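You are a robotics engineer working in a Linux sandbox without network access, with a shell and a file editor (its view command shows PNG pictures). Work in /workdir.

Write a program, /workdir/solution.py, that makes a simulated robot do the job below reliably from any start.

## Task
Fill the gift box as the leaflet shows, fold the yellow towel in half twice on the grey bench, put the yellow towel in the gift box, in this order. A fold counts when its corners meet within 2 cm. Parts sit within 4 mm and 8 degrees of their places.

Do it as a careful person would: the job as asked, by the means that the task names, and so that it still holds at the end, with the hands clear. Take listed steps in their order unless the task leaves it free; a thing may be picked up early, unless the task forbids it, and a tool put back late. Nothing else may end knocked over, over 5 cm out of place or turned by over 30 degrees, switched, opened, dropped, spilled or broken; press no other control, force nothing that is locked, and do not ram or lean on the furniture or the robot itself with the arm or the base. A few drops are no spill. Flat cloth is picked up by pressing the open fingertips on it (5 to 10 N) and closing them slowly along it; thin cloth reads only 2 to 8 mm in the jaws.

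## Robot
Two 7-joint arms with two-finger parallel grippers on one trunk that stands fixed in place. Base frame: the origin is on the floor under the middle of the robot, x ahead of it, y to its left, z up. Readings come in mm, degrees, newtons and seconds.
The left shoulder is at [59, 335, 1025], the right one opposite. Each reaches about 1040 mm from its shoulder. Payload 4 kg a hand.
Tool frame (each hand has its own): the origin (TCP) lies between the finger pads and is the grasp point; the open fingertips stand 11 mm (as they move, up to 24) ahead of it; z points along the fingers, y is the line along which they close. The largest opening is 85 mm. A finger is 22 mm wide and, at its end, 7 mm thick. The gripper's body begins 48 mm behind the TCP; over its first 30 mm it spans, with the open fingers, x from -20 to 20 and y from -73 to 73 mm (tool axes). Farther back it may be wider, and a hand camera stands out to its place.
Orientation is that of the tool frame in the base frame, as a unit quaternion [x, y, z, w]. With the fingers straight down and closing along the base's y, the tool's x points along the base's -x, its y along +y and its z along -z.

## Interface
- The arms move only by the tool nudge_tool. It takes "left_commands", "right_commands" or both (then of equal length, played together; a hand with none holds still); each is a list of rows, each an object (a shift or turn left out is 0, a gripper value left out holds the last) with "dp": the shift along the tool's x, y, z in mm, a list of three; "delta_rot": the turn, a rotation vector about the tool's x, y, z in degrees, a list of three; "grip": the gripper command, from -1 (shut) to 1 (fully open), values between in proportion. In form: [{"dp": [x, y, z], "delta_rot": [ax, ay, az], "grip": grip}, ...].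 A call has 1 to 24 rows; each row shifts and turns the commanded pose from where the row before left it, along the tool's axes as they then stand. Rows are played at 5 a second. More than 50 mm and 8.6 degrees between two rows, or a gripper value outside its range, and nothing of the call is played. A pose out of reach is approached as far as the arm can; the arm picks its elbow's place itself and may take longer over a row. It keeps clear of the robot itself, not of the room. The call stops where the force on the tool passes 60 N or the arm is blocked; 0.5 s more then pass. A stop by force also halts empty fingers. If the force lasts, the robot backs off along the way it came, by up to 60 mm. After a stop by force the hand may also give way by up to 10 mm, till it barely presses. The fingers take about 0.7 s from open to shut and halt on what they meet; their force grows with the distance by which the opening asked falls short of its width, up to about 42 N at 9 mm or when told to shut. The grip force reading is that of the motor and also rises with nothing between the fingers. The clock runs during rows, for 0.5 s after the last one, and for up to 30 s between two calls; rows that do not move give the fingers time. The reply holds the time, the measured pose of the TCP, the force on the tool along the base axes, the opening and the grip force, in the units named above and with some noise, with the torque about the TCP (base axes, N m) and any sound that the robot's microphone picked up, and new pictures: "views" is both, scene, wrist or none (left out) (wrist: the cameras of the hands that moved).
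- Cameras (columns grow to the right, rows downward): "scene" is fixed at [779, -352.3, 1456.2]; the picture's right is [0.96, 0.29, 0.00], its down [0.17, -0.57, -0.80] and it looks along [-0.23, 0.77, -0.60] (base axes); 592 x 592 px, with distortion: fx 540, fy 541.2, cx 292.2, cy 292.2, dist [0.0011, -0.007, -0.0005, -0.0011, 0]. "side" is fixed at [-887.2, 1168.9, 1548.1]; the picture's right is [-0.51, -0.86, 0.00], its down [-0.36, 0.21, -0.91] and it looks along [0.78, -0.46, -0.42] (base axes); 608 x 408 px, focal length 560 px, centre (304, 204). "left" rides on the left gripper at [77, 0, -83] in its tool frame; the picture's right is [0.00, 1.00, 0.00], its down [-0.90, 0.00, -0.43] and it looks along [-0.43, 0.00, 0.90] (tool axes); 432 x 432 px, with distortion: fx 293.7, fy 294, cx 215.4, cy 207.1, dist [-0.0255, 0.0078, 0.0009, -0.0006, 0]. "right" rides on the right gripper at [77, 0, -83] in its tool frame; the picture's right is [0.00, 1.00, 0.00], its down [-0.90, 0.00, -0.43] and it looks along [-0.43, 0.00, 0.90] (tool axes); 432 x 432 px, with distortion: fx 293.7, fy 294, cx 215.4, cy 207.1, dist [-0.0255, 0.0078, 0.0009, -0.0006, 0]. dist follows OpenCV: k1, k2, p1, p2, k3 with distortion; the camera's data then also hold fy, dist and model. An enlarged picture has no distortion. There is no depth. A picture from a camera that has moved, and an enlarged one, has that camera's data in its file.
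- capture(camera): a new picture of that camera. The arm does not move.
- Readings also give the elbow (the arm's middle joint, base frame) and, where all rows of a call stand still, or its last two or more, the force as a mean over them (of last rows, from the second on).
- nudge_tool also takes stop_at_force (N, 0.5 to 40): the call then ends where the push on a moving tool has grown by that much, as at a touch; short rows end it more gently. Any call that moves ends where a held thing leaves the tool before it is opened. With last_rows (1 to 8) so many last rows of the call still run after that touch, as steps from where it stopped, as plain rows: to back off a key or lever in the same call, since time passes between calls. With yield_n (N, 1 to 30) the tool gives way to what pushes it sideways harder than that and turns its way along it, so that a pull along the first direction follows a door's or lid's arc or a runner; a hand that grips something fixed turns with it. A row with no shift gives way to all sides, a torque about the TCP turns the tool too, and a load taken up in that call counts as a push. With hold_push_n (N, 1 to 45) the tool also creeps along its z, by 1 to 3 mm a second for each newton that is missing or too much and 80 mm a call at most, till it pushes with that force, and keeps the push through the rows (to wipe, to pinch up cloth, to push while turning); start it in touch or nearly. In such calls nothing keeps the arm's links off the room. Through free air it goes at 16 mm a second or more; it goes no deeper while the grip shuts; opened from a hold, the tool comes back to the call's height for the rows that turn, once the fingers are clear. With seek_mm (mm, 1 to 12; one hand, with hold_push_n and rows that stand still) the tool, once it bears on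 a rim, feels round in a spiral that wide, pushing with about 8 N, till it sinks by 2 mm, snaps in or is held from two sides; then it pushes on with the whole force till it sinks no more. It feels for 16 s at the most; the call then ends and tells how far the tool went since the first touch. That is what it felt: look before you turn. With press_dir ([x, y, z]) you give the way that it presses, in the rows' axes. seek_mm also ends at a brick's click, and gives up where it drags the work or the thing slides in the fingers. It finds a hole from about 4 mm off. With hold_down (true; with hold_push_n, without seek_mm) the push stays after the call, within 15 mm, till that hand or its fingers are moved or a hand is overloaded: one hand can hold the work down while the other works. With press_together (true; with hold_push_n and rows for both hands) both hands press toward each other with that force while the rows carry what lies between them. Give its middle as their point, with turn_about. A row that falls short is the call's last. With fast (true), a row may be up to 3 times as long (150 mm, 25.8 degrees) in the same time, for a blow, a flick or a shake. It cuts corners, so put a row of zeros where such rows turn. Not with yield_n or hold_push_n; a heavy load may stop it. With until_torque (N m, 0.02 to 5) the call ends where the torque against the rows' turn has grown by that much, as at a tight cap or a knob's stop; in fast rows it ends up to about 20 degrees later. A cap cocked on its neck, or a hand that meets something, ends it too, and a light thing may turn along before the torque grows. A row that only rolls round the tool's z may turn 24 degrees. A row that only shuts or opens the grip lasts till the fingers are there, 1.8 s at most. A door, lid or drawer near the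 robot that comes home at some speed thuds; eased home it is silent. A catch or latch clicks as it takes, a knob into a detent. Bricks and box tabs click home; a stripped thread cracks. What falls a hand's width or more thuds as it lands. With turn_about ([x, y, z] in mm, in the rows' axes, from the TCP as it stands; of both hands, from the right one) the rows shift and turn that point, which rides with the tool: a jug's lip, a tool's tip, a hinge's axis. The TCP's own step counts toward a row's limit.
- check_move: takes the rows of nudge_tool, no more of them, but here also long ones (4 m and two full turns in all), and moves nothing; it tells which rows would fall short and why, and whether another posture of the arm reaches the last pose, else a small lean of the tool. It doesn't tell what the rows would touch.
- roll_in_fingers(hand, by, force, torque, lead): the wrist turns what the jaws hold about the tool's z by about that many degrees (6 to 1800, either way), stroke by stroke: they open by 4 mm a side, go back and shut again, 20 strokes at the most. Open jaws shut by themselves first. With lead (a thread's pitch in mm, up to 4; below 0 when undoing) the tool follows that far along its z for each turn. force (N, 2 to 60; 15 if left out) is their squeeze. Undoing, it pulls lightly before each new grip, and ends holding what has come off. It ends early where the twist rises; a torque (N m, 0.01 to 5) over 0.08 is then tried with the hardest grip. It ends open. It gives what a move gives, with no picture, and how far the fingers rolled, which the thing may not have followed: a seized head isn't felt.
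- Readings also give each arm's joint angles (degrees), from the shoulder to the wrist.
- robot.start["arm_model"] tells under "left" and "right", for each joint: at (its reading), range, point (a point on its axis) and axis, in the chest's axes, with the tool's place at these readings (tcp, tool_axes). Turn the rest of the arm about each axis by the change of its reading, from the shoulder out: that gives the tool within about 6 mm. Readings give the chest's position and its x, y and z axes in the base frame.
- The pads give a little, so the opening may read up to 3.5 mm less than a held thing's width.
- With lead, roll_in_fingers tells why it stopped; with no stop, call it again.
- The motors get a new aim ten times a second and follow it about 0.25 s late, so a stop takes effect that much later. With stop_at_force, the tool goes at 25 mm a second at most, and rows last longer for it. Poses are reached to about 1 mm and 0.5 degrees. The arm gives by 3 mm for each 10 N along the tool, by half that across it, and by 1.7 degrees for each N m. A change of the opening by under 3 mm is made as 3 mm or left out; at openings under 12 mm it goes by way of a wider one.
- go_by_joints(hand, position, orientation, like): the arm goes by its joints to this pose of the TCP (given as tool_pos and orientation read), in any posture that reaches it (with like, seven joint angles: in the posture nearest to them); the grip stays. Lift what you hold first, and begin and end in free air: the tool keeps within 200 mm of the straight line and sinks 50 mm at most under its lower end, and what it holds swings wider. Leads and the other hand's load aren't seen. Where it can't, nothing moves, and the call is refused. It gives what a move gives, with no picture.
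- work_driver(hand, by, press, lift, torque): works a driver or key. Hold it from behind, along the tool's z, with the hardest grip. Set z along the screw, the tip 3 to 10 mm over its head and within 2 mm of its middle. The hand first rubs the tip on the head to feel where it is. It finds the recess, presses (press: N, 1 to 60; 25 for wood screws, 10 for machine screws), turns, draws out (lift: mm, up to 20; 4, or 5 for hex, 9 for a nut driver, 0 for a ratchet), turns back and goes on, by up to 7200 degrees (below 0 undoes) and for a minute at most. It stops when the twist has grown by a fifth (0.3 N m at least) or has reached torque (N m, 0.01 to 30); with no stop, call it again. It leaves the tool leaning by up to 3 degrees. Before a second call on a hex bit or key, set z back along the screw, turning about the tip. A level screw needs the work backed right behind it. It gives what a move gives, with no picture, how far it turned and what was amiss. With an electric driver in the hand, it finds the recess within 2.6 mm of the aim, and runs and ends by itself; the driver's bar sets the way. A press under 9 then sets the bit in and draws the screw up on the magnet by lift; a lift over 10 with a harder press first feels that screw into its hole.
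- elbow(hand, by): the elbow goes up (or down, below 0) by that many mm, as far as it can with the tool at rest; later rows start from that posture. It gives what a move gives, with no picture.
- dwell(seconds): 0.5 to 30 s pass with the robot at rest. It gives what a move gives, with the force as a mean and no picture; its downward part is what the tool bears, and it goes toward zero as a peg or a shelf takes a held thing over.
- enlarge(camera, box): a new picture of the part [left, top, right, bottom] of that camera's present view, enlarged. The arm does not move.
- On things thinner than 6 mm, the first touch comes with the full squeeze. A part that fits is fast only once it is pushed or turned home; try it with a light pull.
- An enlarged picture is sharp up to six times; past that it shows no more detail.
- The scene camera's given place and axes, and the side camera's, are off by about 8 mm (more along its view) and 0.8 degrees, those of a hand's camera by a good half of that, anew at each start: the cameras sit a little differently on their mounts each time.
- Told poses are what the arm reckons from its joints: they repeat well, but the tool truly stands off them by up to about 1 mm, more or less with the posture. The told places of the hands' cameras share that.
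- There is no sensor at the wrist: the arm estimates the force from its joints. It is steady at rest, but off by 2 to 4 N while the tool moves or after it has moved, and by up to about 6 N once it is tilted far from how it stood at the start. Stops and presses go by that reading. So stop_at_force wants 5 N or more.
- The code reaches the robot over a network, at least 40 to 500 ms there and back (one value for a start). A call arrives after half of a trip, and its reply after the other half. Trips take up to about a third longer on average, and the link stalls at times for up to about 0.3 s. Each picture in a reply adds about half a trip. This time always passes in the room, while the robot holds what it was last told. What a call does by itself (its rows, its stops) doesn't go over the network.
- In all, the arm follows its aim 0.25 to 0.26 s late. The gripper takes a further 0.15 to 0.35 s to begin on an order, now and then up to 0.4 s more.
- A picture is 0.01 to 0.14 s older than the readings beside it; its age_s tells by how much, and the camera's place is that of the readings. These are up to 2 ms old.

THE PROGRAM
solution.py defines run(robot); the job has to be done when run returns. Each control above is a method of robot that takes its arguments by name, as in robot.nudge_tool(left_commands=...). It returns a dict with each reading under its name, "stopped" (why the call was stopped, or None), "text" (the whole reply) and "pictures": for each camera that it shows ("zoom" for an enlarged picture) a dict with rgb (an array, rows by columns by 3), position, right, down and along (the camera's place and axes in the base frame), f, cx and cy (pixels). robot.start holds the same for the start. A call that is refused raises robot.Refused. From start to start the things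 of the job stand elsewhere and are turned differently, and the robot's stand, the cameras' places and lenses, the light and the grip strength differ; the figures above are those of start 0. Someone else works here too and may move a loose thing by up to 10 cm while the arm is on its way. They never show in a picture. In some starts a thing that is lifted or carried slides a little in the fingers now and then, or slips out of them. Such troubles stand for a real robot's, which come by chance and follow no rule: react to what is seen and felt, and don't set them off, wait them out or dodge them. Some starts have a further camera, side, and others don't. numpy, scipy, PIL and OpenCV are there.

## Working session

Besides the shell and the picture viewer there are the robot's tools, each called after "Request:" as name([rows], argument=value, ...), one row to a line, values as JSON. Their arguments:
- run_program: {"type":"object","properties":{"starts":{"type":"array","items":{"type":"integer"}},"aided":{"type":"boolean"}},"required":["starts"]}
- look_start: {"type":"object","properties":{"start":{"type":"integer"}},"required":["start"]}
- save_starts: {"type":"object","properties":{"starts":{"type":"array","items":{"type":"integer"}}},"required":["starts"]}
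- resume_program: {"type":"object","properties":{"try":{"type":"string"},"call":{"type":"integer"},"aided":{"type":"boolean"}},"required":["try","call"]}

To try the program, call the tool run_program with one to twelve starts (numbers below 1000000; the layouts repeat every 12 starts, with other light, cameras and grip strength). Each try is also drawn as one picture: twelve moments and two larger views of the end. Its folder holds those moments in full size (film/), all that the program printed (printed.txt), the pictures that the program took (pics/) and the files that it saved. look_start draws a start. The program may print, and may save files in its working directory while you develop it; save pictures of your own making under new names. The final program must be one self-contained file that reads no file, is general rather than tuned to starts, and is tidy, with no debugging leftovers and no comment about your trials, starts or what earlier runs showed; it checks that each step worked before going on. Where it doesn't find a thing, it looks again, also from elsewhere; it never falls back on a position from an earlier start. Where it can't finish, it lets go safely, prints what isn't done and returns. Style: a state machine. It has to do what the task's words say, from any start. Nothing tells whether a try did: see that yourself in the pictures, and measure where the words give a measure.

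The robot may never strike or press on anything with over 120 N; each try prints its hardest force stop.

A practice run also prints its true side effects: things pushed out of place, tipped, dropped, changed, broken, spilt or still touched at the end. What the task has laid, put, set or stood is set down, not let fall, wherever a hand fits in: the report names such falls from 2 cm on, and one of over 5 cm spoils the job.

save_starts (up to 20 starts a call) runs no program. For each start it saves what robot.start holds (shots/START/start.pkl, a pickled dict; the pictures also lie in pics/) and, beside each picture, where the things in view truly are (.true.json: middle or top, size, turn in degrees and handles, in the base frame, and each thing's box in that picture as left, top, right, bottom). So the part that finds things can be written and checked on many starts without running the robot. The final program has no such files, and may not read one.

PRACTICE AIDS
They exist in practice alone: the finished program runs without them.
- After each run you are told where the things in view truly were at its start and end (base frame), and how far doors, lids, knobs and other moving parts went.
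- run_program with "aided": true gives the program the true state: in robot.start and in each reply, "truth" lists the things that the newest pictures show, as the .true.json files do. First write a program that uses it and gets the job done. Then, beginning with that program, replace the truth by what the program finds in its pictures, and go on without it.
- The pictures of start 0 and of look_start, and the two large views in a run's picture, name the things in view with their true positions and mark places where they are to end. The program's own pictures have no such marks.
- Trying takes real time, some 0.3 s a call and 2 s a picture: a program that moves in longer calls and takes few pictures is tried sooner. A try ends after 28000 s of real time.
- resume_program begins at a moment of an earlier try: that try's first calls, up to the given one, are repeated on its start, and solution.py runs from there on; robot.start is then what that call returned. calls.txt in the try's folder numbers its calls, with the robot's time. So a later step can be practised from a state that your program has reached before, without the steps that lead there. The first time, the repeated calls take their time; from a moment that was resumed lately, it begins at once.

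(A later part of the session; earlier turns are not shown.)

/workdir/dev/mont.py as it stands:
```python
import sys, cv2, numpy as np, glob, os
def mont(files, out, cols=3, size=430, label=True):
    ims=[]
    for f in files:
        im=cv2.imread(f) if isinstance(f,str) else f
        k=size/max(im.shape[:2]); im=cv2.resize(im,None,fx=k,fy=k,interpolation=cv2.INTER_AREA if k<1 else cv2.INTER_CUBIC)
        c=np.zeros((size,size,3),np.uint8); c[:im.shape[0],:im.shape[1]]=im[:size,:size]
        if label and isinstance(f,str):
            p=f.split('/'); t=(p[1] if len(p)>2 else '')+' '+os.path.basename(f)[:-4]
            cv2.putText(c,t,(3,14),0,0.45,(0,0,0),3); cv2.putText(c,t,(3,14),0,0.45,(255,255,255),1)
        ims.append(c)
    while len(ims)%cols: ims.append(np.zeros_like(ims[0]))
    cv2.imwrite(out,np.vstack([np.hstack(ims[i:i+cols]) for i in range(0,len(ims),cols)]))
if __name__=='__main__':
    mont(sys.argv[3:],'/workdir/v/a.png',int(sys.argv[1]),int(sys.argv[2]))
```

View /workdir/v/a.png

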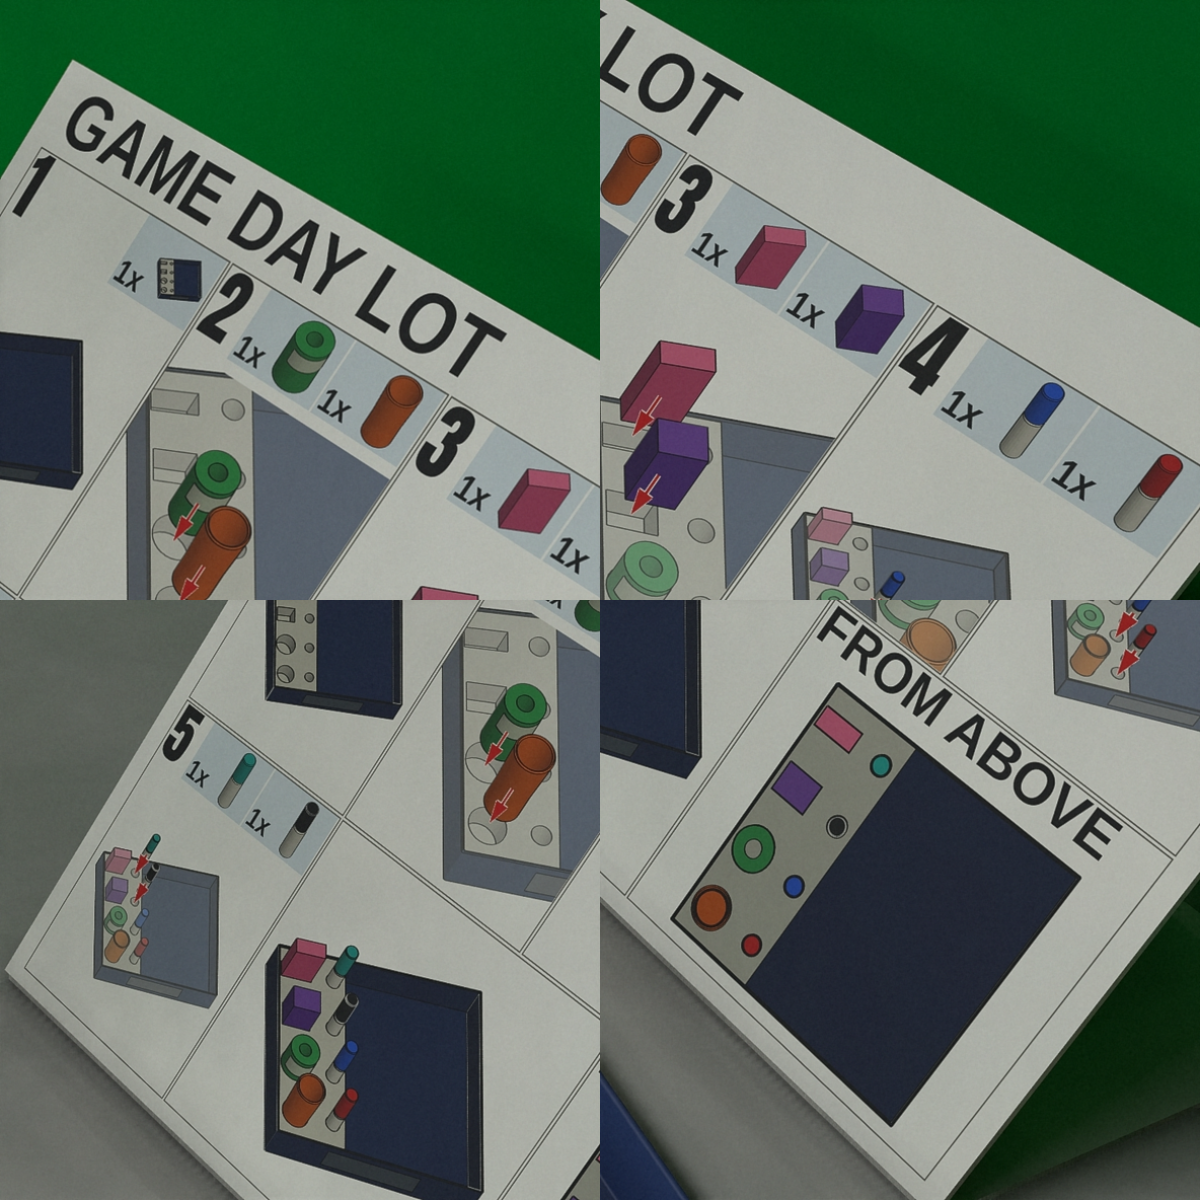

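```bash
cd /workdir; python3 dev/mont.py 3 430 runs/004_start2/pics/0{02,05,09,11,12,13}*.png runs/004_start10/pics/01*.png
```

```text
(no output)
```

View /workdir/v/a.png

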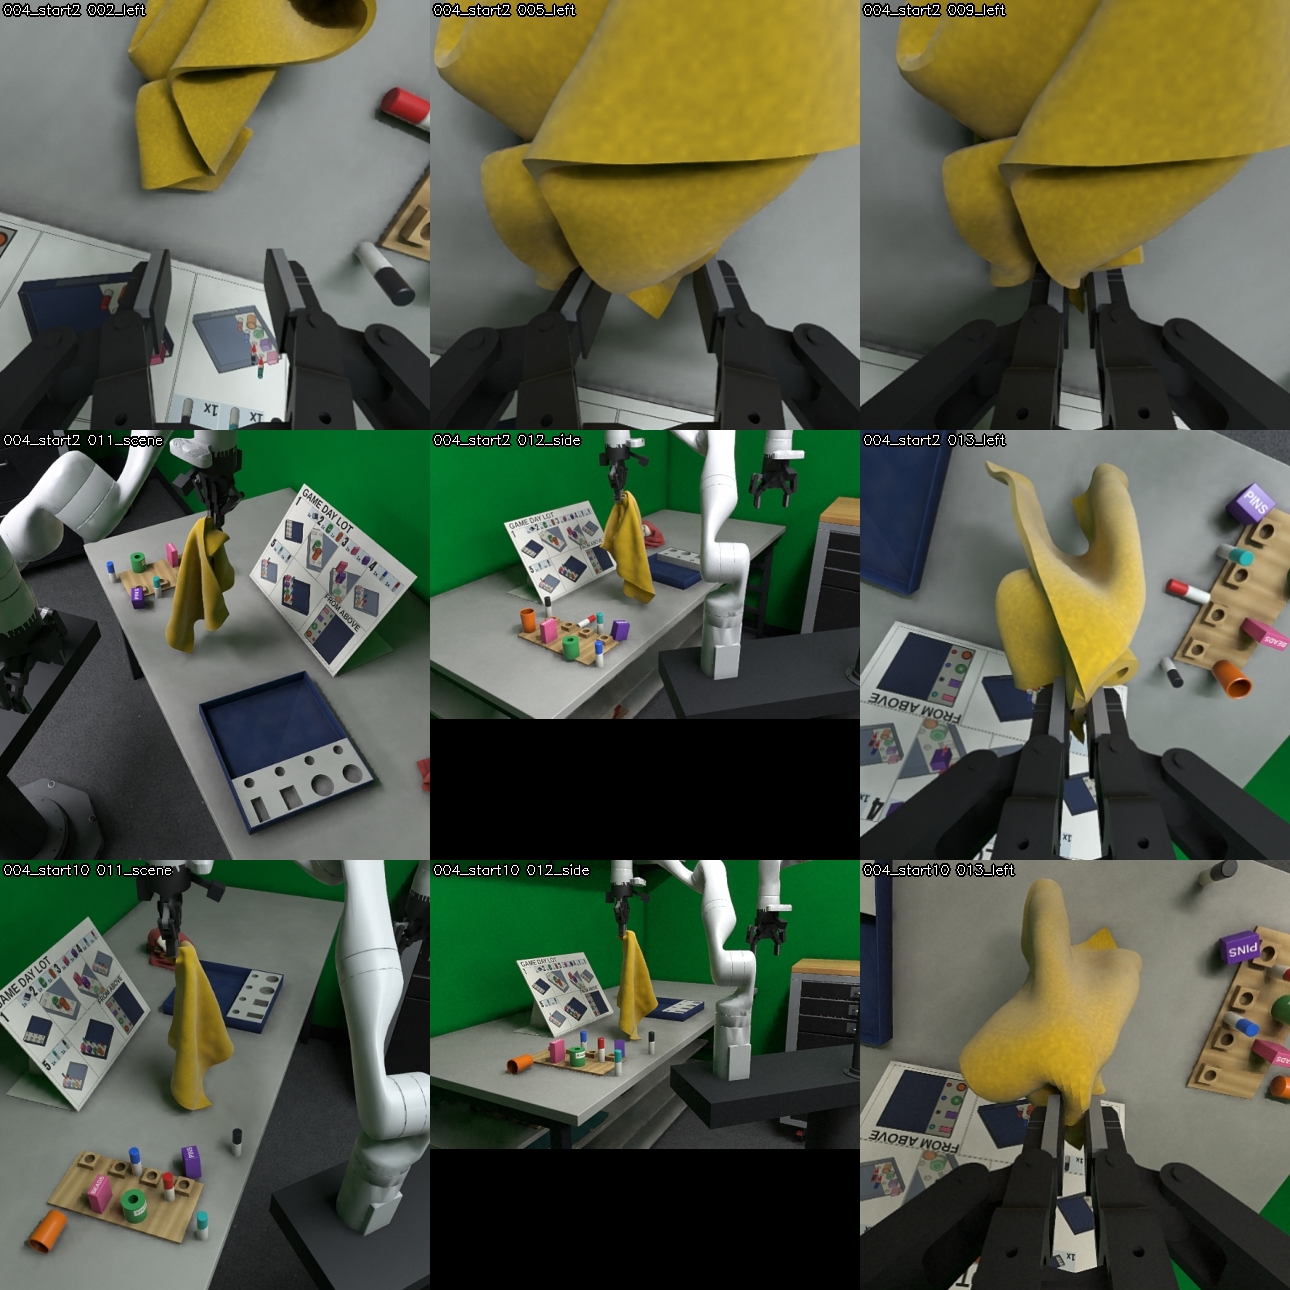

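```bash
cd /workdir/dev
cat > m_geo.py <<'EOF'
import math

import cv2
import numpy as np
from scipy import ndimage, optimize
from scipy.spatial.transform import Rotation

UP = np.array([0.0, 0.0, 1.0])


# ---------------------------------------------------------------- geometry

def norm(v):
    return float(np.linalg.norm(v))


def unit(v):
    v = np.asarray(v, float)
    return v / (np.linalg.norm(v, axis=-1, keepdims=True) + 1e-12)


def level(v):
    """The horizontal part of a vector."""
    return np.array([v[0], v[1], 0.0])


def at_height(p, z):
    return np.array([p[0], p[1], z], float)


def heading(deg):
    return np.array([math.cos(math.radians(deg)), math.sin(math.radians(deg)), 0.0])


def azimuth(v):
    return math.degrees(math.atan2(v[1], v[0]))


def wrap(deg):
    return (deg + 180.0) % 360.0 - 180.0


def from_rotvec(rad):
    return cv2.Rodrigues(np.asarray(rad, float))[0]


def to_rotvec(R):
    return Rotation.from_matrix(R).as_rotvec()


def turn(axis, deg):
    return from_rotvec(unit(axis) * math.radians(deg))


def angle_between(a, b):
    return math.degrees(math.acos(np.clip(unit(a) @ unit(b), -1, 1)))


def turn_between(Ra, Rb):
    return math.degrees(math.acos(np.clip((np.trace(Ra.T @ Rb) - 1) / 2, -1, 1)))


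def frame(z, x):
    """The axes (as columns) with this z and with x as near as can be to the given one."""
    z = unit(z)
    x = unit(np.asarray(x, float) - z * (z @ x))
    return np.column_stack([x, np.cross(z, x), z])


def tool_down(camera_side, lean=0.0, towards=None):
    """Fingers down, the camera on the side with this azimuth; the fingers then lean by `lean` degrees."""
    R = frame(-UP, heading(camera_side))
    return turn(np.cross(heading(camera_side if towards is None else towards), UP), lean) @ R


class Pose:
    """A rigid placement: a position in mm and axes as columns."""

    def __init__(self, p, R=None):
        self.p = np.array(p, float)
        self.R = np.eye(3) if R is None else np.array(R, float)

    def __mul__(self, other):
        return Pose(self.p + self.R @ other.p, self.R @ other.R)

    def inverse(self):
        return Pose(-self.R.T @ self.p, self.R.T)

    def apply(self, points):
        return np.asarray(points, float) @ self.R.T + self.p

    def local(self, points):
        return (np.asarray(points, float) - self.p) @ self.R

    def shifted(self, d):
        return Pose(self.p + d, self.R)

    def backed(self, mm):
        return Pose(self.p - mm * self.R[:, 2], self.R)

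    def nudged(self, x):
        """Shifted by x[:3] (mm) and turned about its own origin by x[3:] (rad), in the outer axes."""
        return Pose(self.p + x[:3], from_rotvec(x[3:6]) @ self.R)

    def towards(self, other, t):
        return Pose(self.p + t * (other.p - self.p), self.R @ from_rotvec(t * to_rotvec(self.R.T @ other.R)))
EOF
cat > m_kin.py <<'EOF'


# ---------------------------------------------------------------- arm kinematics

def turns_about(axis, rad):
    """A stack of rotation matrices about the y (1) or z (2) axis."""
    c, s = np.cos(rad), np.sin(rad)
    i, j = (0, 1) if axis == 2 else (2, 0)
    R = np.zeros(np.shape(rad) + (3, 3))
    R[..., axis, axis] = 1
    R[..., i, i], R[..., i, j], R[..., j, i], R[..., j, j] = c, -s, s, c
    return R


class Kinematics:
    """The arm as a ball shoulder, an elbow and a ball wrist; good to a few degrees."""

    SWIVELS = np.radians(np.arange(-80, 81, 10))

    def __init__(self, model, chest):
        point, axis = np.array(model["point"]) + chest, np.array(model["axis"])
        tcp = np.array(model["tcp"]) + chest
        self.shoulder = at_height(point[0], point[1][2])
        self.upper, self.fore = norm(point[3] - self.shoulder), norm(point[5] - point[3])
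        self.hand = norm(tcp - point[5])
        self.sign = np.ones(7)
        self.sign[0::2] = np.sign([axis[0][2], axis[2] @ (point[3] - point[1]),
                                   axis[4] @ (point[5] - point[3]), axis[6] @ (tcp - point[5])])
        self.low, self.high = np.array(model["range"], float).T

    def postures(self, pose):
        """Joint angles, elbow places and swivel angles of the postures that reach the pose."""
        wrist = pose.p - self.hand * pose.R[:, 2]
        span = norm(wrist - self.shoulder)
        if not 230 < span < self.upper + self.fore - 8:
            return np.zeros((0, 7)), np.zeros((0, 3)), np.zeros(0)
        line = (wrist - self.shoulder) / span
        above = unit(UP - line * line[2])
        along = (span ** 2 + self.upper ** 2 - self.fore ** 2) / (2 * span)
        out = np.outer(np.cos(self.SWIVELS), above) + np.outer(np.sin(self.SWIVELS), np.cross(line, above))
        elbow = self.shoulder + along * line + math.sqrt(self.upper ** 2 - along ** 2) * out
        a, b = unit(elbow - self.shoulder), unit(wrist - elbow)
        found = []
        for back in (1, -1):
            q1, q2 = np.arctan2(back * a[:, 1], back * a[:, 0]), back * np.arccos(a[:, 2])
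            R = turns_about(2, q1) @ turns_about(1, q2)
            f = np.einsum("nji,nj->ni", R, b)
            q3, q4 = np.arctan2(f[:, 1], f[:, 0]), np.arccos(f[:, 2])
            R = R @ turns_about(2, q3) @ turns_about(1, q4)
            W = R.transpose(0, 2, 1) @ (pose.R * [-1, -1, 1])
            for flip in (1, -1):
                q5 = np.arctan2(flip * W[:, 1, 2], flip * W[:, 0, 2])
                q6 = flip * np.arccos(np.clip(W[:, 2, 2], -1, 1))
                q7 = np.arctan2(flip * W[:, 2, 1], -flip * W[:, 2, 0])
                found.append(np.degrees(np.column_stack([q1, q2, q3, q4, q5, q6, q7])) * self.sign)
        return np.vstack(found), np.tile(elbow, (4, 1)), np.tile(np.degrees(self.SWIVELS), 4)

    def slack(self, q):
        return np.minimum(q - self.low, self.high - q).min(axis=-1)

    def strain(self, q, swivel):
        """Low for postures with the elbow up and the joints far from their ends."""
        return (np.abs(swivel) * 0.5 + 0.15 * np.abs(q[:, 2]) + 0.1 * np.abs(q[:, 4]) + 0.05 * np.abs(q[:, 6])
                + 3 * np.maximum(0, 18 - self.slack(q)))

    def follow(self, poses, near=None):
        """The best unbroken run of postures through the poses, as (strain, joint angles); None if there is none."""
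        cost = runs = None
        for pose in poses:
            q, elbow, swivel = self.postures(pose)
            ok = (self.slack(q) > 5) & (elbow[:, 2] > self.shoulder[2] - 60)
            if not ok.any():
                return None
            q, own = q[ok], self.strain(q[ok], swivel[ok]) / len(poses)
            if runs is None:
                cost = own + (0 if near is None else 0.3 * np.abs(q - near).max(axis=1))
                runs = q[:, None]
                continue
            jump = np.abs(q[:, None] - runs[None, :, -1]).max(axis=2)
            total = cost[None] + np.where(jump < 50, 0.1 * jump, np.inf)
            best = total.argmin(axis=1)
            cost = total.min(axis=1) + own
            runs = np.concatenate([runs[best], q[:, None]], axis=1)
        return (float(cost.min()), runs[cost.argmin()]) if np.isfinite(cost.min()) else None

    def skeleton(self, q):
        """The shoulder, elbow and wrist, and the tool's pose, at these joint angles."""
        R, points = np.eye(3), [self.shoulder]
        for i, a in enumerate(np.radians(np.asarray(q) * self.sign)):
            R = R @ turns_about(1 if i % 2 else 2, a)
            if i % 2:
                points.append(points[-1] + R[:, 2] * (self.upper, self.fore, self.hand)[i // 2])
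        return np.array(points[:3]), Pose(points[3], R * [-1, -1, 1])
EOF
cat > t_kin.py <<'EOF'
import pickle
exec(open('m_geo.py').read()+open('m_kin.py').read())
for s in (0,5):
    d=pickle.load(open(f'../shots/{s}/start.pkl','rb'))
    for h in ('left','right'):
        K=Kinematics(d['arm_model'][h],np.array(d['chest position']))
        P=Pose(d[h+'_tool_pos'],Rotation.from_quat(d[h+'_orientation']).as_matrix())
        pts,T=K.skeleton(d[h+'_joint angles'])
        print(h,K.sign,K.upper,K.fore,K.hand,T.p-P.p,turn_between(T.R,P.R))
        c,q=K.follow([P],np.array(d[h+'_joint angles'])); print(c,q.round(),d[h+'_joint angles'])
        print(K.skeleton(q[0])[1].p-P.p,turn_between(K.skeleton(q[0])[1].R,P.R))
import time; t=time.time()
for i in range(100): K.follow([P,P,P])
print((time.time()-t)/300)
print(tool_down(0,30))
EOF
python3 t_kin.py
```

```text
left [-1.  1.  1.  1.  1.  1.  1.] 420.81721685311294 314.38214007796296 309.50008077543396 [-5.52169525 -1.21951284  1.279436  ] 0.05876175686954617
14.473122436776464 [[ -36.   10.    0.   90.    0.   80. -144.]] [-16.2, 9.6, 24.2, 90.8, -3.9, 80.4, -139.2]
[2.55568011e-10 1.85195859e-10 1.57115210e-10] 0.0
right [ 1.  1. -1.  1. -1.  1. -1.] 420.8373795185025 314.3771779248614 309.5002746363889 [ 1.21005903 -1.20875491 -0.36805478] 0.13438996217319119
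6.681873648495259 [[ 49.  24.   0.  75.  -0.  81. 131.]] [49.0, 23.6, 0.4, 75.0, -0.2, 81.4, 131.3]
[1.57569957e-10 1.80872206e-10 9.77706804e-11] 0.0
left [-1.  1.  1.  1.  1.  1.  1.] 420.8470743631231 314.4408529437612 309.5005815826523 [-1.65523402 -3.08016407  1.24546917] 0.14185130910549615
10.04850304611695 [[ -72.   24.    0.   82.   -0.   74. -108.]] [-62.0, 24.3, 15.5, 82.5, -6.6, 74.3, -101.9]
[8.08597633e-11 2.50224730e-10 8.18545232e-11] 0.0
right [ 1.  1. -1.  1. -1.  1. -1.] 420.7866086272233 314.44333352768035 309.50187398463356 [ 0.90524869 -1.9487074   0.09037416] 0.10617863026816432
7.675586787511116 [[ 50.  25.   0.  75.  -0.  80. 130.]] [52.0, 24.9, 3.8, 75.5, -1.8, 79.6, 131.7]
[1.54500412e-10 1.82851068e-10 9.00399755e-11] 0.0
0.0012102039655049641
[[ 0.8660254  0.         0.5      ]
 [ 0.        -1.         0.       ]
 [ 0.5        0.        -0.8660254]]
```

```bash
df -h /workdir | tail -1; cd /workdir/dev && cat > m_rig.py <<'EOF'


# ---------------------------------------------------------------- cameras

class View:
    """One picture with its camera."""

    def __init__(self, picture, camera, mount=None, tool=None):
        self.camera, self.rgb, self.tool = camera, np.ascontiguousarray(picture["rgb"]), tool
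        axes = np.column_stack([picture["right"], picture["down"], picture["along"]])
        self.told = Pose(picture["position"], Rotation.from_matrix(axes).as_matrix())
        self.mount = np.zeros(6) if mount is None else mount
        self.f = np.array([picture["f"], picture.get("fy", picture["f"])], float)
        self.c = np.array([picture["cx"], picture["cy"]], float)
        self.dist = np.array(picture.get("dist", np.zeros(5)), float)
        self.size = np.array(self.rgb.shape[1::-1])
        self.cache = {}

    @property
    def pose(self):
        return self.told * Pose(self.mount[:3], from_rotvec(self.mount[3:]))

    def bend(self, n):
        k1, k2, p1, p2, k3 = self.dist
        x, y = n[..., 0], n[..., 1]
        r2 = np.minimum(x * x + y * y, 2.0)
        k = 1 + r2 * (k1 + r2 * (k2 + r2 * k3))
        return np.stack([x * k + 2 * p1 * x * y + p2 * (r2 + 2 * x * x),
                         y * k + p1 * (r2 + 2 * y * y) + 2 * p2 * x * y], axis=-1)

    def project(self, points, pose=None):
        q = (pose or self.pose).local(points)
        n = q[..., :2] / np.maximum(q[..., 2:], 1.0)
        return (self.bend(n) if self.dist.any() else n) * self.f + self.c

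    def rays(self, pixels):
        seen = (np.asarray(pixels, float) - self.c) / self.f
        n = seen.copy()
        for _ in range(3):
            n += seen - self.bend(n)
        return unit(np.concatenate([n, np.ones(n.shape[:-1] + (1,))], axis=-1) @ self.pose.R.T)

    def on_level(self, pixels, z):
        rays, eye = self.rays(pixels), self.pose.p
        return eye + rays * ((z - eye[2]) / np.minimum(rays[..., 2], -1e-3))[..., None]

    def inside(self, pixels, margin=0.0):
        return ((pixels >= margin) & (pixels <= self.size - 1 - margin)).all(axis=-1)

    def pixels_per_mm(self, point):
        return self.f[0] / max(self.pose.local(point)[2], 1.0)


# ---------------------------------------------------------------- the robot

class Trouble(Exception):
    """A step did not work; the message says what was seen or felt."""


class Arm:
    def __init__(self, rig, name):
        self.rig, self.name = rig, name
        self.kin = Kinematics(rig.robot.start["arm_model"][name], np.array(rig.readings["chest position"]))
        self.aim = self.pose
        self.opening = 85.0

    def read(self, what):
        return np.array(self.rig.readings[f"{self.name}_{what}"], float)

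    @property
    def pose(self):
        return Pose(self.read("tool_pos"), Rotation.from_quat(self.read("orientation")).as_matrix())

    @property
    def joints(self):
        return self.read("joint angles")

    @property
    def width(self):
        return float(self.read("width"))

    @property
    def force(self):
        return self.read("force")


class Rig:
    """The robot's controls, in base-frame poses."""

    def __init__(self, robot):
        self.robot, self.readings = robot, dict(robot.start)
        self.left, self.right = Arm(self, "left"), Arm(self, "right")
        self.mounts = {name: np.zeros(6) for name in ("left", "right", "scene", "side")}
        self.lenses = {name: View(p, name, self.mounts[name]) for name, p in robot.start["pictures"].items()}

    def call(self, control, **arguments):
        reply = getattr(self.robot, control)(**arguments)
        self.readings.update(reply)
        return reply

    def rows(self, paths, speed, spin):
        """Rows that take each arm through its poses, all arms in step; also the pose after each row."""
        rows, poses = {arm: [] for arm in paths}, {arm: [arm.aim] for arm in paths}
        for goals in zip(*paths.values()):
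            legs = {arm: (poses[arm][-1], goal) for arm, goal in zip(paths, goals)}
            count = max(max(norm(b.p - a.p) * 5 / speed, turn_between(a.R, b.R) * 5 / spin) for a, b in legs.values())
            count = max(1, math.ceil(count - 1e-6))
            for arm, (a, b) in legs.items():
                for i in range(count):
                    step = poses[arm][-1].inverse() * a.towards(b, (i + 1) / count)
                    rows[arm].append({"dp": step.p.tolist(), "delta_rot": np.degrees(to_rotvec(step.R)).tolist()})
                    poses[arm].append(poses[arm][-1] * step)
        return rows, poses

    def move(self, paths, speed=240.0, spin=41.0, opening=None, **options):
        """Moves the arms along straight legs ({arm: [poses]}, mm/s, deg/s); returns why it stopped, or None."""
        rows, poses = self.rows(paths, speed, spin)
        if opening is not None:
            for arm in paths:
                rows[arm][0]["grip"], arm.opening = grip_command(opening), opening
        total = len(next(iter(rows.values())))
        size = math.ceil(total / math.ceil(total / 24))
        for i in range(0, total, size):
            reply = self.call("nudge_tool", **{f"{a.name}_commands": rows[a][i:i + size] for a in paths}, **options)
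            astray = False
            for arm in paths:
                arm.aim = poses[arm][min(i + size, total)]
                if norm(arm.pose.p - arm.aim.p) > 12 or turn_between(arm.pose.R, arm.aim.R) > 5:
                    astray = True
            if reply["stopped"] or astray:
                for arm in paths:
                    arm.aim = arm.pose
                return reply["stopped"] or "fell short"
        return None

    def swing(self, arm, pose, like):
        """Goes to a pose in free air by the joints."""
        reply = self.call("go_by_joints", hand=arm.name, position=pose.p.tolist(),
                          orientation=Rotation.from_matrix(pose.R).as_quat().tolist(), like=[float(a) for a in like])
        arm.aim = arm.pose if reply["stopped"] else pose
        return reply["stopped"]

    def grip(self, arms, *openings, **options):
        """Sets the fingers to each of the openings in turn."""
        rows = [{"grip": grip_command(mm)} for mm in openings]
        for arm in arms:
            arm.opening = openings[-1]
        return self.call("nudge_tool", **{f"{arm.name}_commands": rows for arm in arms}, **options)["stopped"]

    def tool_of(self, camera):
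        return getattr(self, camera).pose if camera in ("left", "right") else None

    def look(self, camera):
        picture = self.call("capture", camera=camera)["pictures"][camera]
        self.lenses[camera] = View(picture, camera, self.mounts[camera], self.tool_of(camera))
        return self.lenses[camera]

    def look_at(self, camera, point, radius):
        """An enlarged picture of the ball with this centre and radius."""
        lens = self.lenses[camera]
        pose = lens.pose if self.tool_of(camera) is None else self.tool_of(camera) * HAND_CAMERA
        middle, side = lens.project(point, pose), 2 * radius * lens.f[0] / max(pose.local(point)[2], 30.0)
        side = float(np.clip(side, lens.size.min() / 6, lens.size.min()))
        corner = np.clip(middle - side / 2, 0, lens.size - side)
        box = [int(v) for v in (*corner, *(corner + side))]
        picture = self.call("enlarge", camera=camera, box=box)["pictures"]["zoom"]
        return View(picture, camera, self.mounts[camera], self.tool_of(camera))


HAND_CAMERA = Pose([77.0, 0.0, -83.0], frame([-0.431, 0.0, 0.902], [0.0, 1.0, 0.0]))


def grip_command(mm):
    return float(np.clip(mm / 42.5 - 1, -1, 1))
EOF
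cat > d_rec.py <<'EOF'


import pickle, time as _time, traceback
class Recorder:
    def __init__(s, robot):
        s._r, s.start, s.Refused, s.log, s.n = robot, robot.start, robot.Refused, [], 0
        s.log.append(('start', {}, s.strip(robot.start))); s.t0 = _time.time()
        s.f = open('log.txt', 'w'); s.clock = 0
    def strip(s, r):
        r = dict(r); r['pictures'] = {k: {a: b for a, b in p.items() if a != 'rgb'} for k, p in r.get('pictures', {}).items()}
        return r
    def note(s, *a):
        s.f.write(f'[{s.n} {s.clock:.1f}] ' + ' '.join(str(np.round(x, 1).tolist()) if isinstance(x, (np.ndarray, float)) else str(x) for x in a) + '\n'); s.f.flush()
    def __getattr__(s, name):
        def f(**kw):
            t = _time.time()
            try: r = getattr(s._r, name)(**kw)
            except s.Refused as e:
                s.note('REFUSED', name, str(e)[:300]); raise
            s.n += 1; s.clock = r.get('clock', s.clock)
            s.log.append((name, kw, s.strip(r)))
            hands = [h for h in ('left', 'right') if h + '_commands' in kw or kw.get('hand') == h]
            msg = ' '.join(f"{h[0]}{r[h+'_tool_pos']} w{r[h+'_width']} F{r[h+'_force']} J{[round(a) for a in r[h+'_joint angles']]}" for h in hands if h + '_tool_pos' in r)
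            opt = {k: v for k, v in kw.items() if not k.endswith('commands') and k not in ('position', 'orientation', 'like', 'hand')}
            s.note('  .', name[:5], opt or '', msg, r['stopped'] or '', r.get('sound', '') or '', f'({_time.time()-t:.0f}s)')
            return r
        return f
    def save(s):
        s.note('real', _time.time() - s.t0)
        pickle.dump(s.log, open('log.pkl', 'wb'))
note = None
def run(robot, _run=run):
    global note
    rec = Recorder(robot); note = rec.note
    try: _run(rec)
    except Exception:
        rec.note(traceback.format_exc()); print(traceback.format_exc()[-600:])
    finally: rec.save()
EOF
cat > d_exp.py <<'EOF'

def B(u, v, z=0.): return np.array([(u + v) / 2 ** .5, (v - u) / 2 ** .5, z])
def UV(p): p = np.asarray(p); return np.stack([(p[..., 0] - p[..., 1]) / 2 ** .5, (p[..., 0] + p[..., 1]) / 2 ** .5, p[..., 2]], -1)
def truth(rig, name):
    for t in rig.readings.get('truth', []):
        if t['name'] == name: return t
def corners(rig):
    t = truth(rig, 'yellow towel')
    if t is None: return None
    note('corners', UV(np.array(t['own_corners'])).round(), t['lies_open'], t['top_z'])
    return np.array(t['own_corners'])
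def goto(rig, arm, poses, **kw):
    r = arm.kin.follow(poses, arm.joints)
    if r is None: raise Trouble(f'no ik {[p.p for p in poses]}')
    return rig.swing(arm, poses[0], r[1][0])
def leaned(arm, p, side, least=0, toward=None):
    az = azimuth(p - arm.kin.shoulder) if toward is None else toward
    for lean in range(least, 91, 5):
        P = Pose(p, tool_down(side, lean, az))
        if norm(P.p - arm.kin.hand * P.R[:, 2] - arm.kin.shoulder) < 700 and arm.kin.follow([P]): return P
    raise Trouble(f'no lean {p}')
def pinch(rig, arm, P, opening=40, push=7, steps=3):
    if abs(arm.opening - opening) > 1: rig.move({arm: [P.shifted(UP * 60)]}, opening=opening)
    rig.move({arm: [P.shifted(UP * 32)]})
    rig.grip([arm], opening, opening, hold_push_n=push, press_dir=(P.R.T @ -UP).tolist())
    rig.grip([arm], *np.linspace(opening, 0, steps + 1)[1:], hold_push_n=push, press_dir=(P.R.T @ -UP).tolist())
    arm.aim = arm.pose
    note('pinched', arm.width, arm.pose.p - P.p)
EOF
cat > e3.py <<'EOF'

def run(robot):
    rig = Rig(robot); L, R = rig.left, rig.right
    T = truth(rig, 'yellow towel'); C = corners(rig)
    k = 2; c = C[k]; d = unit(level(np.array(T['centre']) - c))
    P = Pose(at_height(c + d * 15, 740), tool_down(azimuth(-d)))
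    goto(rig, L, [P.shifted(UP * 200), P])
    pinch(rig, L, P)
    top = leaned(L, B(110, 600, 1150), 70, 10)
    rig.move({L: [P.shifted(UP * 150), P.shifted(UP * 330).towards(top, .5), top]})
    rig.look_at('scene', top.p - UP * 200, 260); corners(rig)
    end = Pose(B(-150, 790, 775), tool_down(97))
    rig.move({L: [top.shifted(-UP * 50), end.shifted(UP*20), end]}, speed=150)
    v = leaned(R, B(30, 600, 1020), 62, 20)
    goto(rig, R, [v])
    rig.look('right'); rig.look_at('scene', B(0, 680, 750), 260); C = corners(rig)
    mid = C.mean(0)
    j = min((1, 3), key=lambda j: UV(C[j])[1]); c = C[j]; d = unit(level(mid - c))
    g = at_height(c + d * 15, 740)
    az = azimuth(g - R.kin.shoulder)
    side = az + np.clip(wrap(azimuth(d) - az), -25, 25) if abs(wrap(azimuth(d) - az)) < 90 else az
    P = leaned(R, g + UP * 70, side, 0, side).shifted(-UP * 70)
    rig.move({R: [P.shifted(UP * 60)]}, opening=40)
    rig.look('right')
    pinch(rig, R, P)
    rig.look('right')
    S = 250
    def pair(u, z, S=S):
        return leaned(L, B(u, 550 + S, z), 0, 0), leaned(R, B(u, 550, z), 75, 20)
    a, b = pair(-60, 1080)
    rig.move({L: [L.aim.shifted(UP * 100), a], R: [R.aim.shifted(UP * 100), b]}, speed=200)
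    rig.look_at('scene', B(-60, 680, 950), 260); C = corners(rig)
    gap = norm(C[k] - C[j]); note('gap', gap, L.force, R.force)
    for i in range(3):
        S += 10
        a, b = pair(-60, 1080, S)
        rig.move({L: [a], R: [b]}); note('S', S, L.force, R.force)
        if abs(L.force @ heading(45)) > 4: break
    rig.look_at('scene', B(-60, 680, 950), 260); C = corners(rig)
    way = [pair(-130, 1040, S), pair(-115, 1010, S), pair(140, 790, S), pair(150, 775, S)]
    rig.move({L: [w[0] for w in way], R: [w[1] for w in way]}, speed=150)
    rig.look_at('scene', B(0, 680, 750), 260); C = corners(rig)
    rig.grip([L, R], 40)
    rig.move({L: [L.aim.shifted(UP * 100)], R: [R.aim.shifted(UP * 100)]})
    rig.look_at('scene', B(0, 680, 750), 260); C = corners(rig)
    note('sides', np.linalg.norm(C - np.roll(C, 1, 0), axis=1))
EOF
cat > mk <<'EOF'
#!/bin/sh
cd /workdir/dev; cat m_geo.py m_kin.py m_rig.py d_exp.py "$@" d_rec.py > ../solution.py; python3 -m py_compile ../solution.py; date
EOF
chmod +x mk; ./mk e3.py
```

```text
/dev/vda        252G  1.5G   80G   2% /
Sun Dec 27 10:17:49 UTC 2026
```

Request:
run_program(starts=[0,1,3,9,10,11], aided=true)

```text
start 0: the program ran to its end; ended at 56 s after 28 calls; force stops 0; side effects: none; picture: runs/005_start0/film.png
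truly, at the start (base frame, mm): gift box middle [738.0, 257.0, 758.0], turned 33.0 degrees; orange souvenir cup middle [350.0, 728.0, 780.0], turned -128.0 degrees; green sticker roll middle [271.0, 662.0, 772.0], turned -164.0 degrees; purple pin box middle [140.0, 599.0, 755.0], turned -57.0 degrees; pink bead box middle [412.0, 661.0, 770.0], turned -128.0 degrees; red face paint stick middle [474.0, 711.0, 749.0], turned 45.0 degrees; blue face paint stick middle [225.0, 592.0, 784.0], turned 169.0 degrees; black face paint stick middle [307.0, 552.0, 775.0], turned -155.0 degrees; teal face paint stick middle [289.0, 747.0, 784.0], turned -62.0 degrees; yellow towel middle [533.0, 498.0, 769.0], its own corners [[469.0, 410.0, 744.0], [542.0, 488.0, 742.0], [575.0, 604.0, 756.0], [504.0, 439.0, 800.0]], 16% lying open; grey bench top [912.0, 361.0, 740.0], turned -45.0 degrees; gift box top [779.0, 284.0, 744.0], turned 33.0 degrees; keepsake board middle [308.0, 689.0, 751.0], turned -45.0 degrees
truly, at the end (base frame, mm): gift box middle [738.0, 257.0, 758.0], turned 33.0 degrees; orange souvenir cup middle [350.0, 728.0, 780.0], turned -128.0 degrees; green sticker roll middle [271.0, 662.0, 772.0], turned -164.0 degrees; purple pin box middle [140.0, 599.0, 755.0], turned -57.0 degrees; pink bead box middle [410.0, 663.0, 770.0], turned -126.0 degrees; red face paint stick middle [474.0, 711.0, 749.0], turned 45.0 degrees; blue face paint stick middle [225.0, 592.0, 784.0], turned 169.0 degrees; black face paint stick middle [307.0, 552.0, 775.0], turned -155.0 degrees; teal face paint stick middle [289.0, 747.0, 784.0], turned -62.0 degrees; yellow towel middle [528.0, 362.0, 754.0], its own corners [[415.0, 315.0, 743.0], [592.0, 480.0, 743.0],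 [705.0, 478.0, 761.0], [429.0, 344.0, 745.0]], 33% lying open; grey bench top [912.0, 361.0, 740.0], turned -45.0 degrees; gift box top [779.0, 284.0, 744.0], turned 33.0 degrees; leaflet middle [872.0, 589.0, 873.0], turned -47.0 degrees

start 1: the program ran to its end; ended at 66 s after 28 calls; force stops 0; side effects: none; picture: runs/005_start1/film.png
truly, at the start (base frame, mm): gift box middle [783.0, 183.0, 758.0], turned -46.0 degrees; orange souvenir cup middle [462.0, 789.0, 760.0], turned -38.0 degrees; green sticker roll middle [330.0, 659.0, 772.0], turned 119.0 degrees; purple pin box middle [298.0, 603.0, 774.0], turned 140.0 degrees; pink bead box middle [378.0, 694.0, 779.0], turned -62.0 degrees; red face paint stick middle [367.0, 776.0, 775.0], turned -134.0 degrees; blue face paint stick middle [188.0, 590.0, 775.0], turned 135.0 degrees; black face paint stick middle [373.0, 600.0, 784.0], turned -135.0 degrees; teal face paint stick middle [290.0, 468.0, 775.0], turned -145.0 degrees; yellow towel middle [572.0, 416.0, 771.0], its own corners [[503.0, 330.0, 743.0], [582.0, 407.0, 743.0], [622.0, 511.0, 753.0], [535.0, 372.0, 808.0]], 17% lying open; grey bench top [948.0, 325.0, 740.0], turned -45.0 degrees; gift box top [817.0, 148.0, 744.0], turned -46.0 degrees; keepsake board middle [343.0, 633.0, 751.0], turned -45.0 degrees; leaflet middle [766.0, 615.0, 873.0], turned -48.0 degrees
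truly, at the end (base frame, mm): gift box middle [783.0, 183.0, 758.0], turned -46.0 degrees; orange souvenir cup middle [462.0, 789.0, 760.0], turned -38.0 degrees; green sticker roll middle [329.0, 660.0, 772.0], turned 119.0 degrees; purple pin box middle [298.0, 604.0, 774.0], turned 140.0 degrees; pink bead box middle [377.0, 695.0, 779.0], turned -62.0 degrees; red face paint stick middle [367.0, 776.0, 775.0], turned -134.0 degrees; blue face paint stick middle [188.0, 590.0, 775.0], turned 135.0 degrees; black face paint stick middle [373.0, 601.0, 784.0], turned -134.0 degrees; teal face paint stick middle [290.0, 468.0, 775.0], turned -145.0 degrees; yellow towel middle [511.0, 399.0, 744.0], its own corners [[331.0, 339.0, 752.0], [602.0, 614.0, 743.0], [725.0, 468.0, 745.0], [367.0, 306.0, 741.0]], 68% lying open; grey bench top [948.0, 325.0, 740.0], turned -45.0 degrees; gift box top [817.0, 148.0, 744.0], turned -46.0 degrees; leaflet middle [766.0, 615.0, 873.0], turned -48.0 degrees; keepsake board middle [343.0, 633.0, 751.0], turned -45.0 degrees
truly, parts that move: teal mailer left inner wall turns from 90 (shut) to 0 (open) degrees: 0 at the start, 0 to 0 on the way, 0 at the end

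start 3: the program ran to its end; ended at 51 s after 26 calls; force stops 0; side effects: none; picture: runs/005_start3/film.png
truly, at the start (base frame, mm): gift box middle [767.0, 231.0, 758.0], turned 21.0 degrees; orange souvenir cup middle [382.0, 762.0, 780.0], turned 92.0 degrees; green sticker roll middle [293.0, 640.0, 772.0], turned 46.0 degrees; purple pin box middle [236.0, 613.0, 774.0], turned -42.0 degrees; pink bead box middle [419.0, 670.0, 779.0], turned -33.0 degrees; red face paint stick middle [259.0, 506.0, 775.0], turned -33.0 degrees; blue face paint stick middle [201.0, 679.0, 775.0], turned 160.0 degrees; black face paint stick middle [353.0, 682.0, 784.0], turned 58.0 degrees; teal face paint stick middle [209.0, 550.0, 775.0], turned -56.0 degrees; yellow towel middle [539.0, 490.0, 762.0], its own corners [[467.0, 407.0, 743.0], [553.0, 472.0, 743.0], [599.0, 587.0, 743.0], [392.0, 437.0, 743.0]], 29% lying open; grey bench top [912.0, 361.0, 740.0], turned -45.0 degrees; gift box top [813.0, 248.0, 744.0], turned 21.0 degrees; keepsake board middle [330.0, 666.0, 751.0], turned -42.0 degrees
truly, at the end (base frame, mm): gift box middle [767.0, 231.0, 758.0], turned 21.0 degrees; orange souvenir cup middle [380.0, 763.0, 780.0], turned 93.0 degrees; green sticker roll middle [292.0, 640.0, 772.0], turned 46.0 degrees; purple pin box middle [235.0, 613.0, 774.0], turned -41.0 degrees; pink bead box middle [406.0, 681.0, 779.0], turned -35.0 degrees; red face paint stick middle [259.0, 506.0, 775.0], turned -33.0 degrees; blue face paint stick middle [201.0, 679.0, 775.0], turned 160.0 degrees; black face paint stick middle [351.0, 682.0, 784.0], turned 58.0 degrees; teal face paint stick middle [209.0, 550.0, 775.0], turned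 -56.0 degrees; yellow towel middle [481.0, 324.0, 733.0], its own corners [[413.0, 301.0, 575.0], [490.0, 272.0, 766.0], [635.0, 468.0, 743.0], [331.0, 447.0, 743.0]], 42% lying open; grey bench top [912.0, 361.0, 740.0], turned -45.0 degrees; gift box top [813.0, 248.0, 744.0], turned 21.0 degrees; leaflet middle [786.0, 657.0, 873.0], turned -46.0 degrees; keepsake board middle [329.0, 666.0, 751.0], turned -41.0 degrees

start 9: the program ran to its end; ended at 71 s after 28 calls; force stops 1, the hardest at 71 N; side effects: none; picture: runs/005_start9/film.png
truly, at the start (base frame, mm): gift box middle [772.0, 237.0, 758.0], turned 106.0 degrees; orange souvenir cup middle [342.0, 820.0, 760.0], turned 36.0 degrees; green sticker roll middle [325.0, 662.0, 772.0], turned -30.0 degrees; purple pin box middle [260.0, 511.0, 760.0], turned 68.0 degrees; pink bead box middle [186.0, 641.0, 750.0], turned 77.0 degrees; red face paint stick middle [322.0, 498.0, 775.0], turned -33.0 degrees; blue face paint stick middle [445.0, 617.0, 775.0], turned -22.0 degrees; black face paint stick middle [476.0, 648.0, 775.0], turned 98.0 degrees; teal face paint stick middle [441.0, 729.0, 784.0], turned 140.0 degrees; yellow towel middle [574.0, 446.0, 762.0], its own corners [[506.0, 364.0, 743.0], [589.0, 430.0, 743.0], [626.0, 549.0, 743.0], [438.0, 376.0, 743.0]], 28% lying open; grey bench top [948.0, 325.0, 740.0], turned -45.0 degrees; gift box top [758.0, 284.0, 744.0], turned 106.0 degrees; keepsake board middle [359.0, 660.0, 751.0], turned -45.0 degrees; leaflet middle [823.0, 632.0, 873.0], turned -43.0 degrees
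truly, at the end (base frame, mm): gift box middle [772.0, 237.0, 758.0], turned 106.0 degrees; orange souvenir cup middle [342.0, 820.0, 760.0], turned 36.0 degrees; green sticker roll middle [325.0, 662.0, 772.0], turned -29.0 degrees; purple pin box middle [260.0, 511.0, 760.0], turned 68.0 degrees; pink bead box middle [186.0, 641.0, 750.0], turned 77.0 degrees; red face paint stick middle [322.0, 498.0, 775.0], turned -33.0 degrees; blue face paint stick middle [477.0, 627.0, 750.0], turned 162.0 degrees; black face paint stick middle [536.0, 670.0, 750.0], turned -28.0 degrees; teal face paint stick middle [441.0, 729.0, 784.0], turned 140.0 degrees; yellow towel middle [538.0, 489.0, 747.0], its own corners [[367.0, 438.0, 743.0], [512.0, 618.0, 743.0], [571.0, 505.0, 749.0], [484.0, 267.0, 757.0]], 74% lying open; grey bench top [948.0, 325.0, 740.0], turned -45.0 degrees; gift box top [758.0, 284.0, 744.0], turned 106.0 degrees; leaflet middle [823.0, 632.0, 873.0], turned -43.0 degrees; keepsake board middle [359.0, 660.0, 751.0], turned -45.0 degrees

start 10: the program ran to its end; ended at 56 s after 26 calls; force stops 0; side effects: none; picture: runs/005_start10/film.png
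truly, at the start (base frame, mm): gift box middle [808.0, 240.0, 758.0], turned 45.0 degrees; orange souvenir cup middle [256.0, 867.0, 760.0], turned 40.0 degrees; green sticker roll middle [230.0, 715.0, 772.0], turned -43.0 degrees; purple pin box middle [277.0, 582.0, 769.0], turned -12.0 degrees; pink bead box middle [276.0, 765.0, 779.0], turned -43.0 degrees; red face paint stick middle [233.0, 647.0, 784.0], turned 26.0 degrees; blue face paint stick middle [314.0, 684.0, 784.0], turned 42.0 degrees; black face paint stick middle [279.0, 480.0, 775.0], turned 17.0 degrees; teal face paint stick middle [139.0, 621.0, 775.0], turned 68.0 degrees; yellow towel middle [487.0, 526.0, 766.0], its own corners [[408.0, 451.0, 743.0], [499.0, 510.0, 743.0], [544.0, 625.0, 743.0], [431.0, 536.0, 803.0]], 23% lying open; grey bench top [877.0, 396.0, 740.0], turned -45.0 degrees; gift box top [843.0, 275.0, 744.0], turned 45.0 degrees; keepsake board middle [279.0, 717.0, 751.0], turned -43.0 degrees
truly, at the end (base frame, mm): gift box middle [808.0, 240.0, 758.0], turned 45.0 degrees; orange souvenir cup middle [256.0, 867.0, 760.0], turned 40.0 degrees; green sticker roll middle [230.0, 715.0, 772.0], turned -43.0 degrees; purple pin box middle [277.0, 582.0, 769.0], turned -12.0 degrees; pink bead box middle [276.0, 765.0, 779.0], turned -43.0 degrees; red face paint stick middle [233.0, 647.0, 784.0], turned 26.0 degrees; blue face paint stick middle [314.0, 684.0, 784.0], turned 42.0 degrees; black face paint stick middle [279.0, 480.0, 775.0], turned 17.0 degrees; teal face paint stick middle [139.0, 621.0, 775.0], turned 68.0 degrees; yellow towel middle [502.0, 374.0, 747.0], its own corners [[343.0, 369.0, 744.0], [435.0, 497.0, 743.0], [702.0, 485.0,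 745.0], [414.0, 496.0, 744.0]], 54% lying open; grey bench top [877.0, 396.0, 740.0], turned -45.0 degrees; gift box top [843.0, 275.0, 744.0], turned 45.0 degrees; leaflet middle [753.0, 679.0, 873.0], turned -43.0 degrees
truly, parts that move: teal mailer front wall turns from 90 (shut) to 0 (open) degrees: 0 at the start, 0 to 0 on the way, 0 at the end; teal mailer left front ear turns from 90 (shut) to 0 (open) degrees: -0 at the start, -0 to -0 on the way, -0 at the end; teal mailer right front ear turns from 90 (shut) to 0 (open) degrees: -0 at the start, -0 to -0 on the way, -0 at the end

start 11: the program ran to its end; ended at 53 s after 28 calls; force stops 0; side effects: none; picture: runs/005_start11/film.png
truly, at the start (base frame, mm): gift box middle [779.0, 220.0, 758.0], turned -64.0 degrees; orange souvenir cup middle [392.0, 849.0, 760.0], turned -36.0 degrees; green sticker roll middle [289.0, 659.0, 772.0], turned 95.0 degrees; purple pin box middle [184.0, 628.0, 774.0], turned 23.0 degrees; pink bead box middle [306.0, 739.0, 779.0], turned 66.0 degrees; red face paint stick middle [282.0, 524.0, 775.0], turned 168.0 degrees; blue face paint stick middle [227.0, 738.0, 749.0], turned -135.0 degrees; black face paint stick middle [339.0, 587.0, 775.0], turned 5.0 degrees; teal face paint stick middle [198.0, 572.0, 775.0], turned -67.0 degrees; yellow towel middle [626.0, 504.0, 764.0], its own corners [[586.0, 402.0, 743.0], [643.0, 500.0, 743.0], [635.0, 616.0, 743.0], [537.0, 401.0, 743.0]], 26% lying open; grey bench top [912.0, 361.0, 740.0], turned -45.0 degrees; gift box top [801.0, 176.0, 744.0], turned -64.0 degrees; keepsake board middle [308.0, 668.0, 751.0], turned -45.0 degrees
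truly, at the end (base frame, mm): gift box middle [779.0, 220.0, 758.0], turned -64.0 degrees; orange souvenir cup middle [392.0, 849.0, 760.0], turned -36.0 degrees; green sticker roll middle [289.0, 659.0, 772.0], turned 95.0 degrees; purple pin box middle [184.0, 628.0, 774.0], turned 23.0 degrees; pink bead box middle [306.0, 739.0, 779.0], turned 66.0 degrees; red face paint stick middle [282.0, 524.0, 775.0], turned 168.0 degrees; blue face paint stick middle [227.0, 738.0, 749.0], turned -135.0 degrees; black face paint stick middle [339.0, 587.0, 775.0], turned 5.0 degrees; teal face paint stick middle [198.0, 572.0, 775.0], turned -67.0 degrees; yellow towel middle [465.0, 316.0, 748.0], its own corners [[440.0, 229.0, 613.0], [470.0, 271.0, 759.0], [367.0, 447.0, 743.0], [397.0, 297.0, 748.0]], 28% lying open; grey bench top [912.0, 361.0, 740.0], turned -45.0 degrees; gift box top [801.0, 176.0, 744.0], turned -64.0 degrees; leaflet middle [815.0, 628.0, 873.0], turned -48.0 degrees; keepsake board middle [308.0, 668.0, 751.0], turned -45.0 degrees
```

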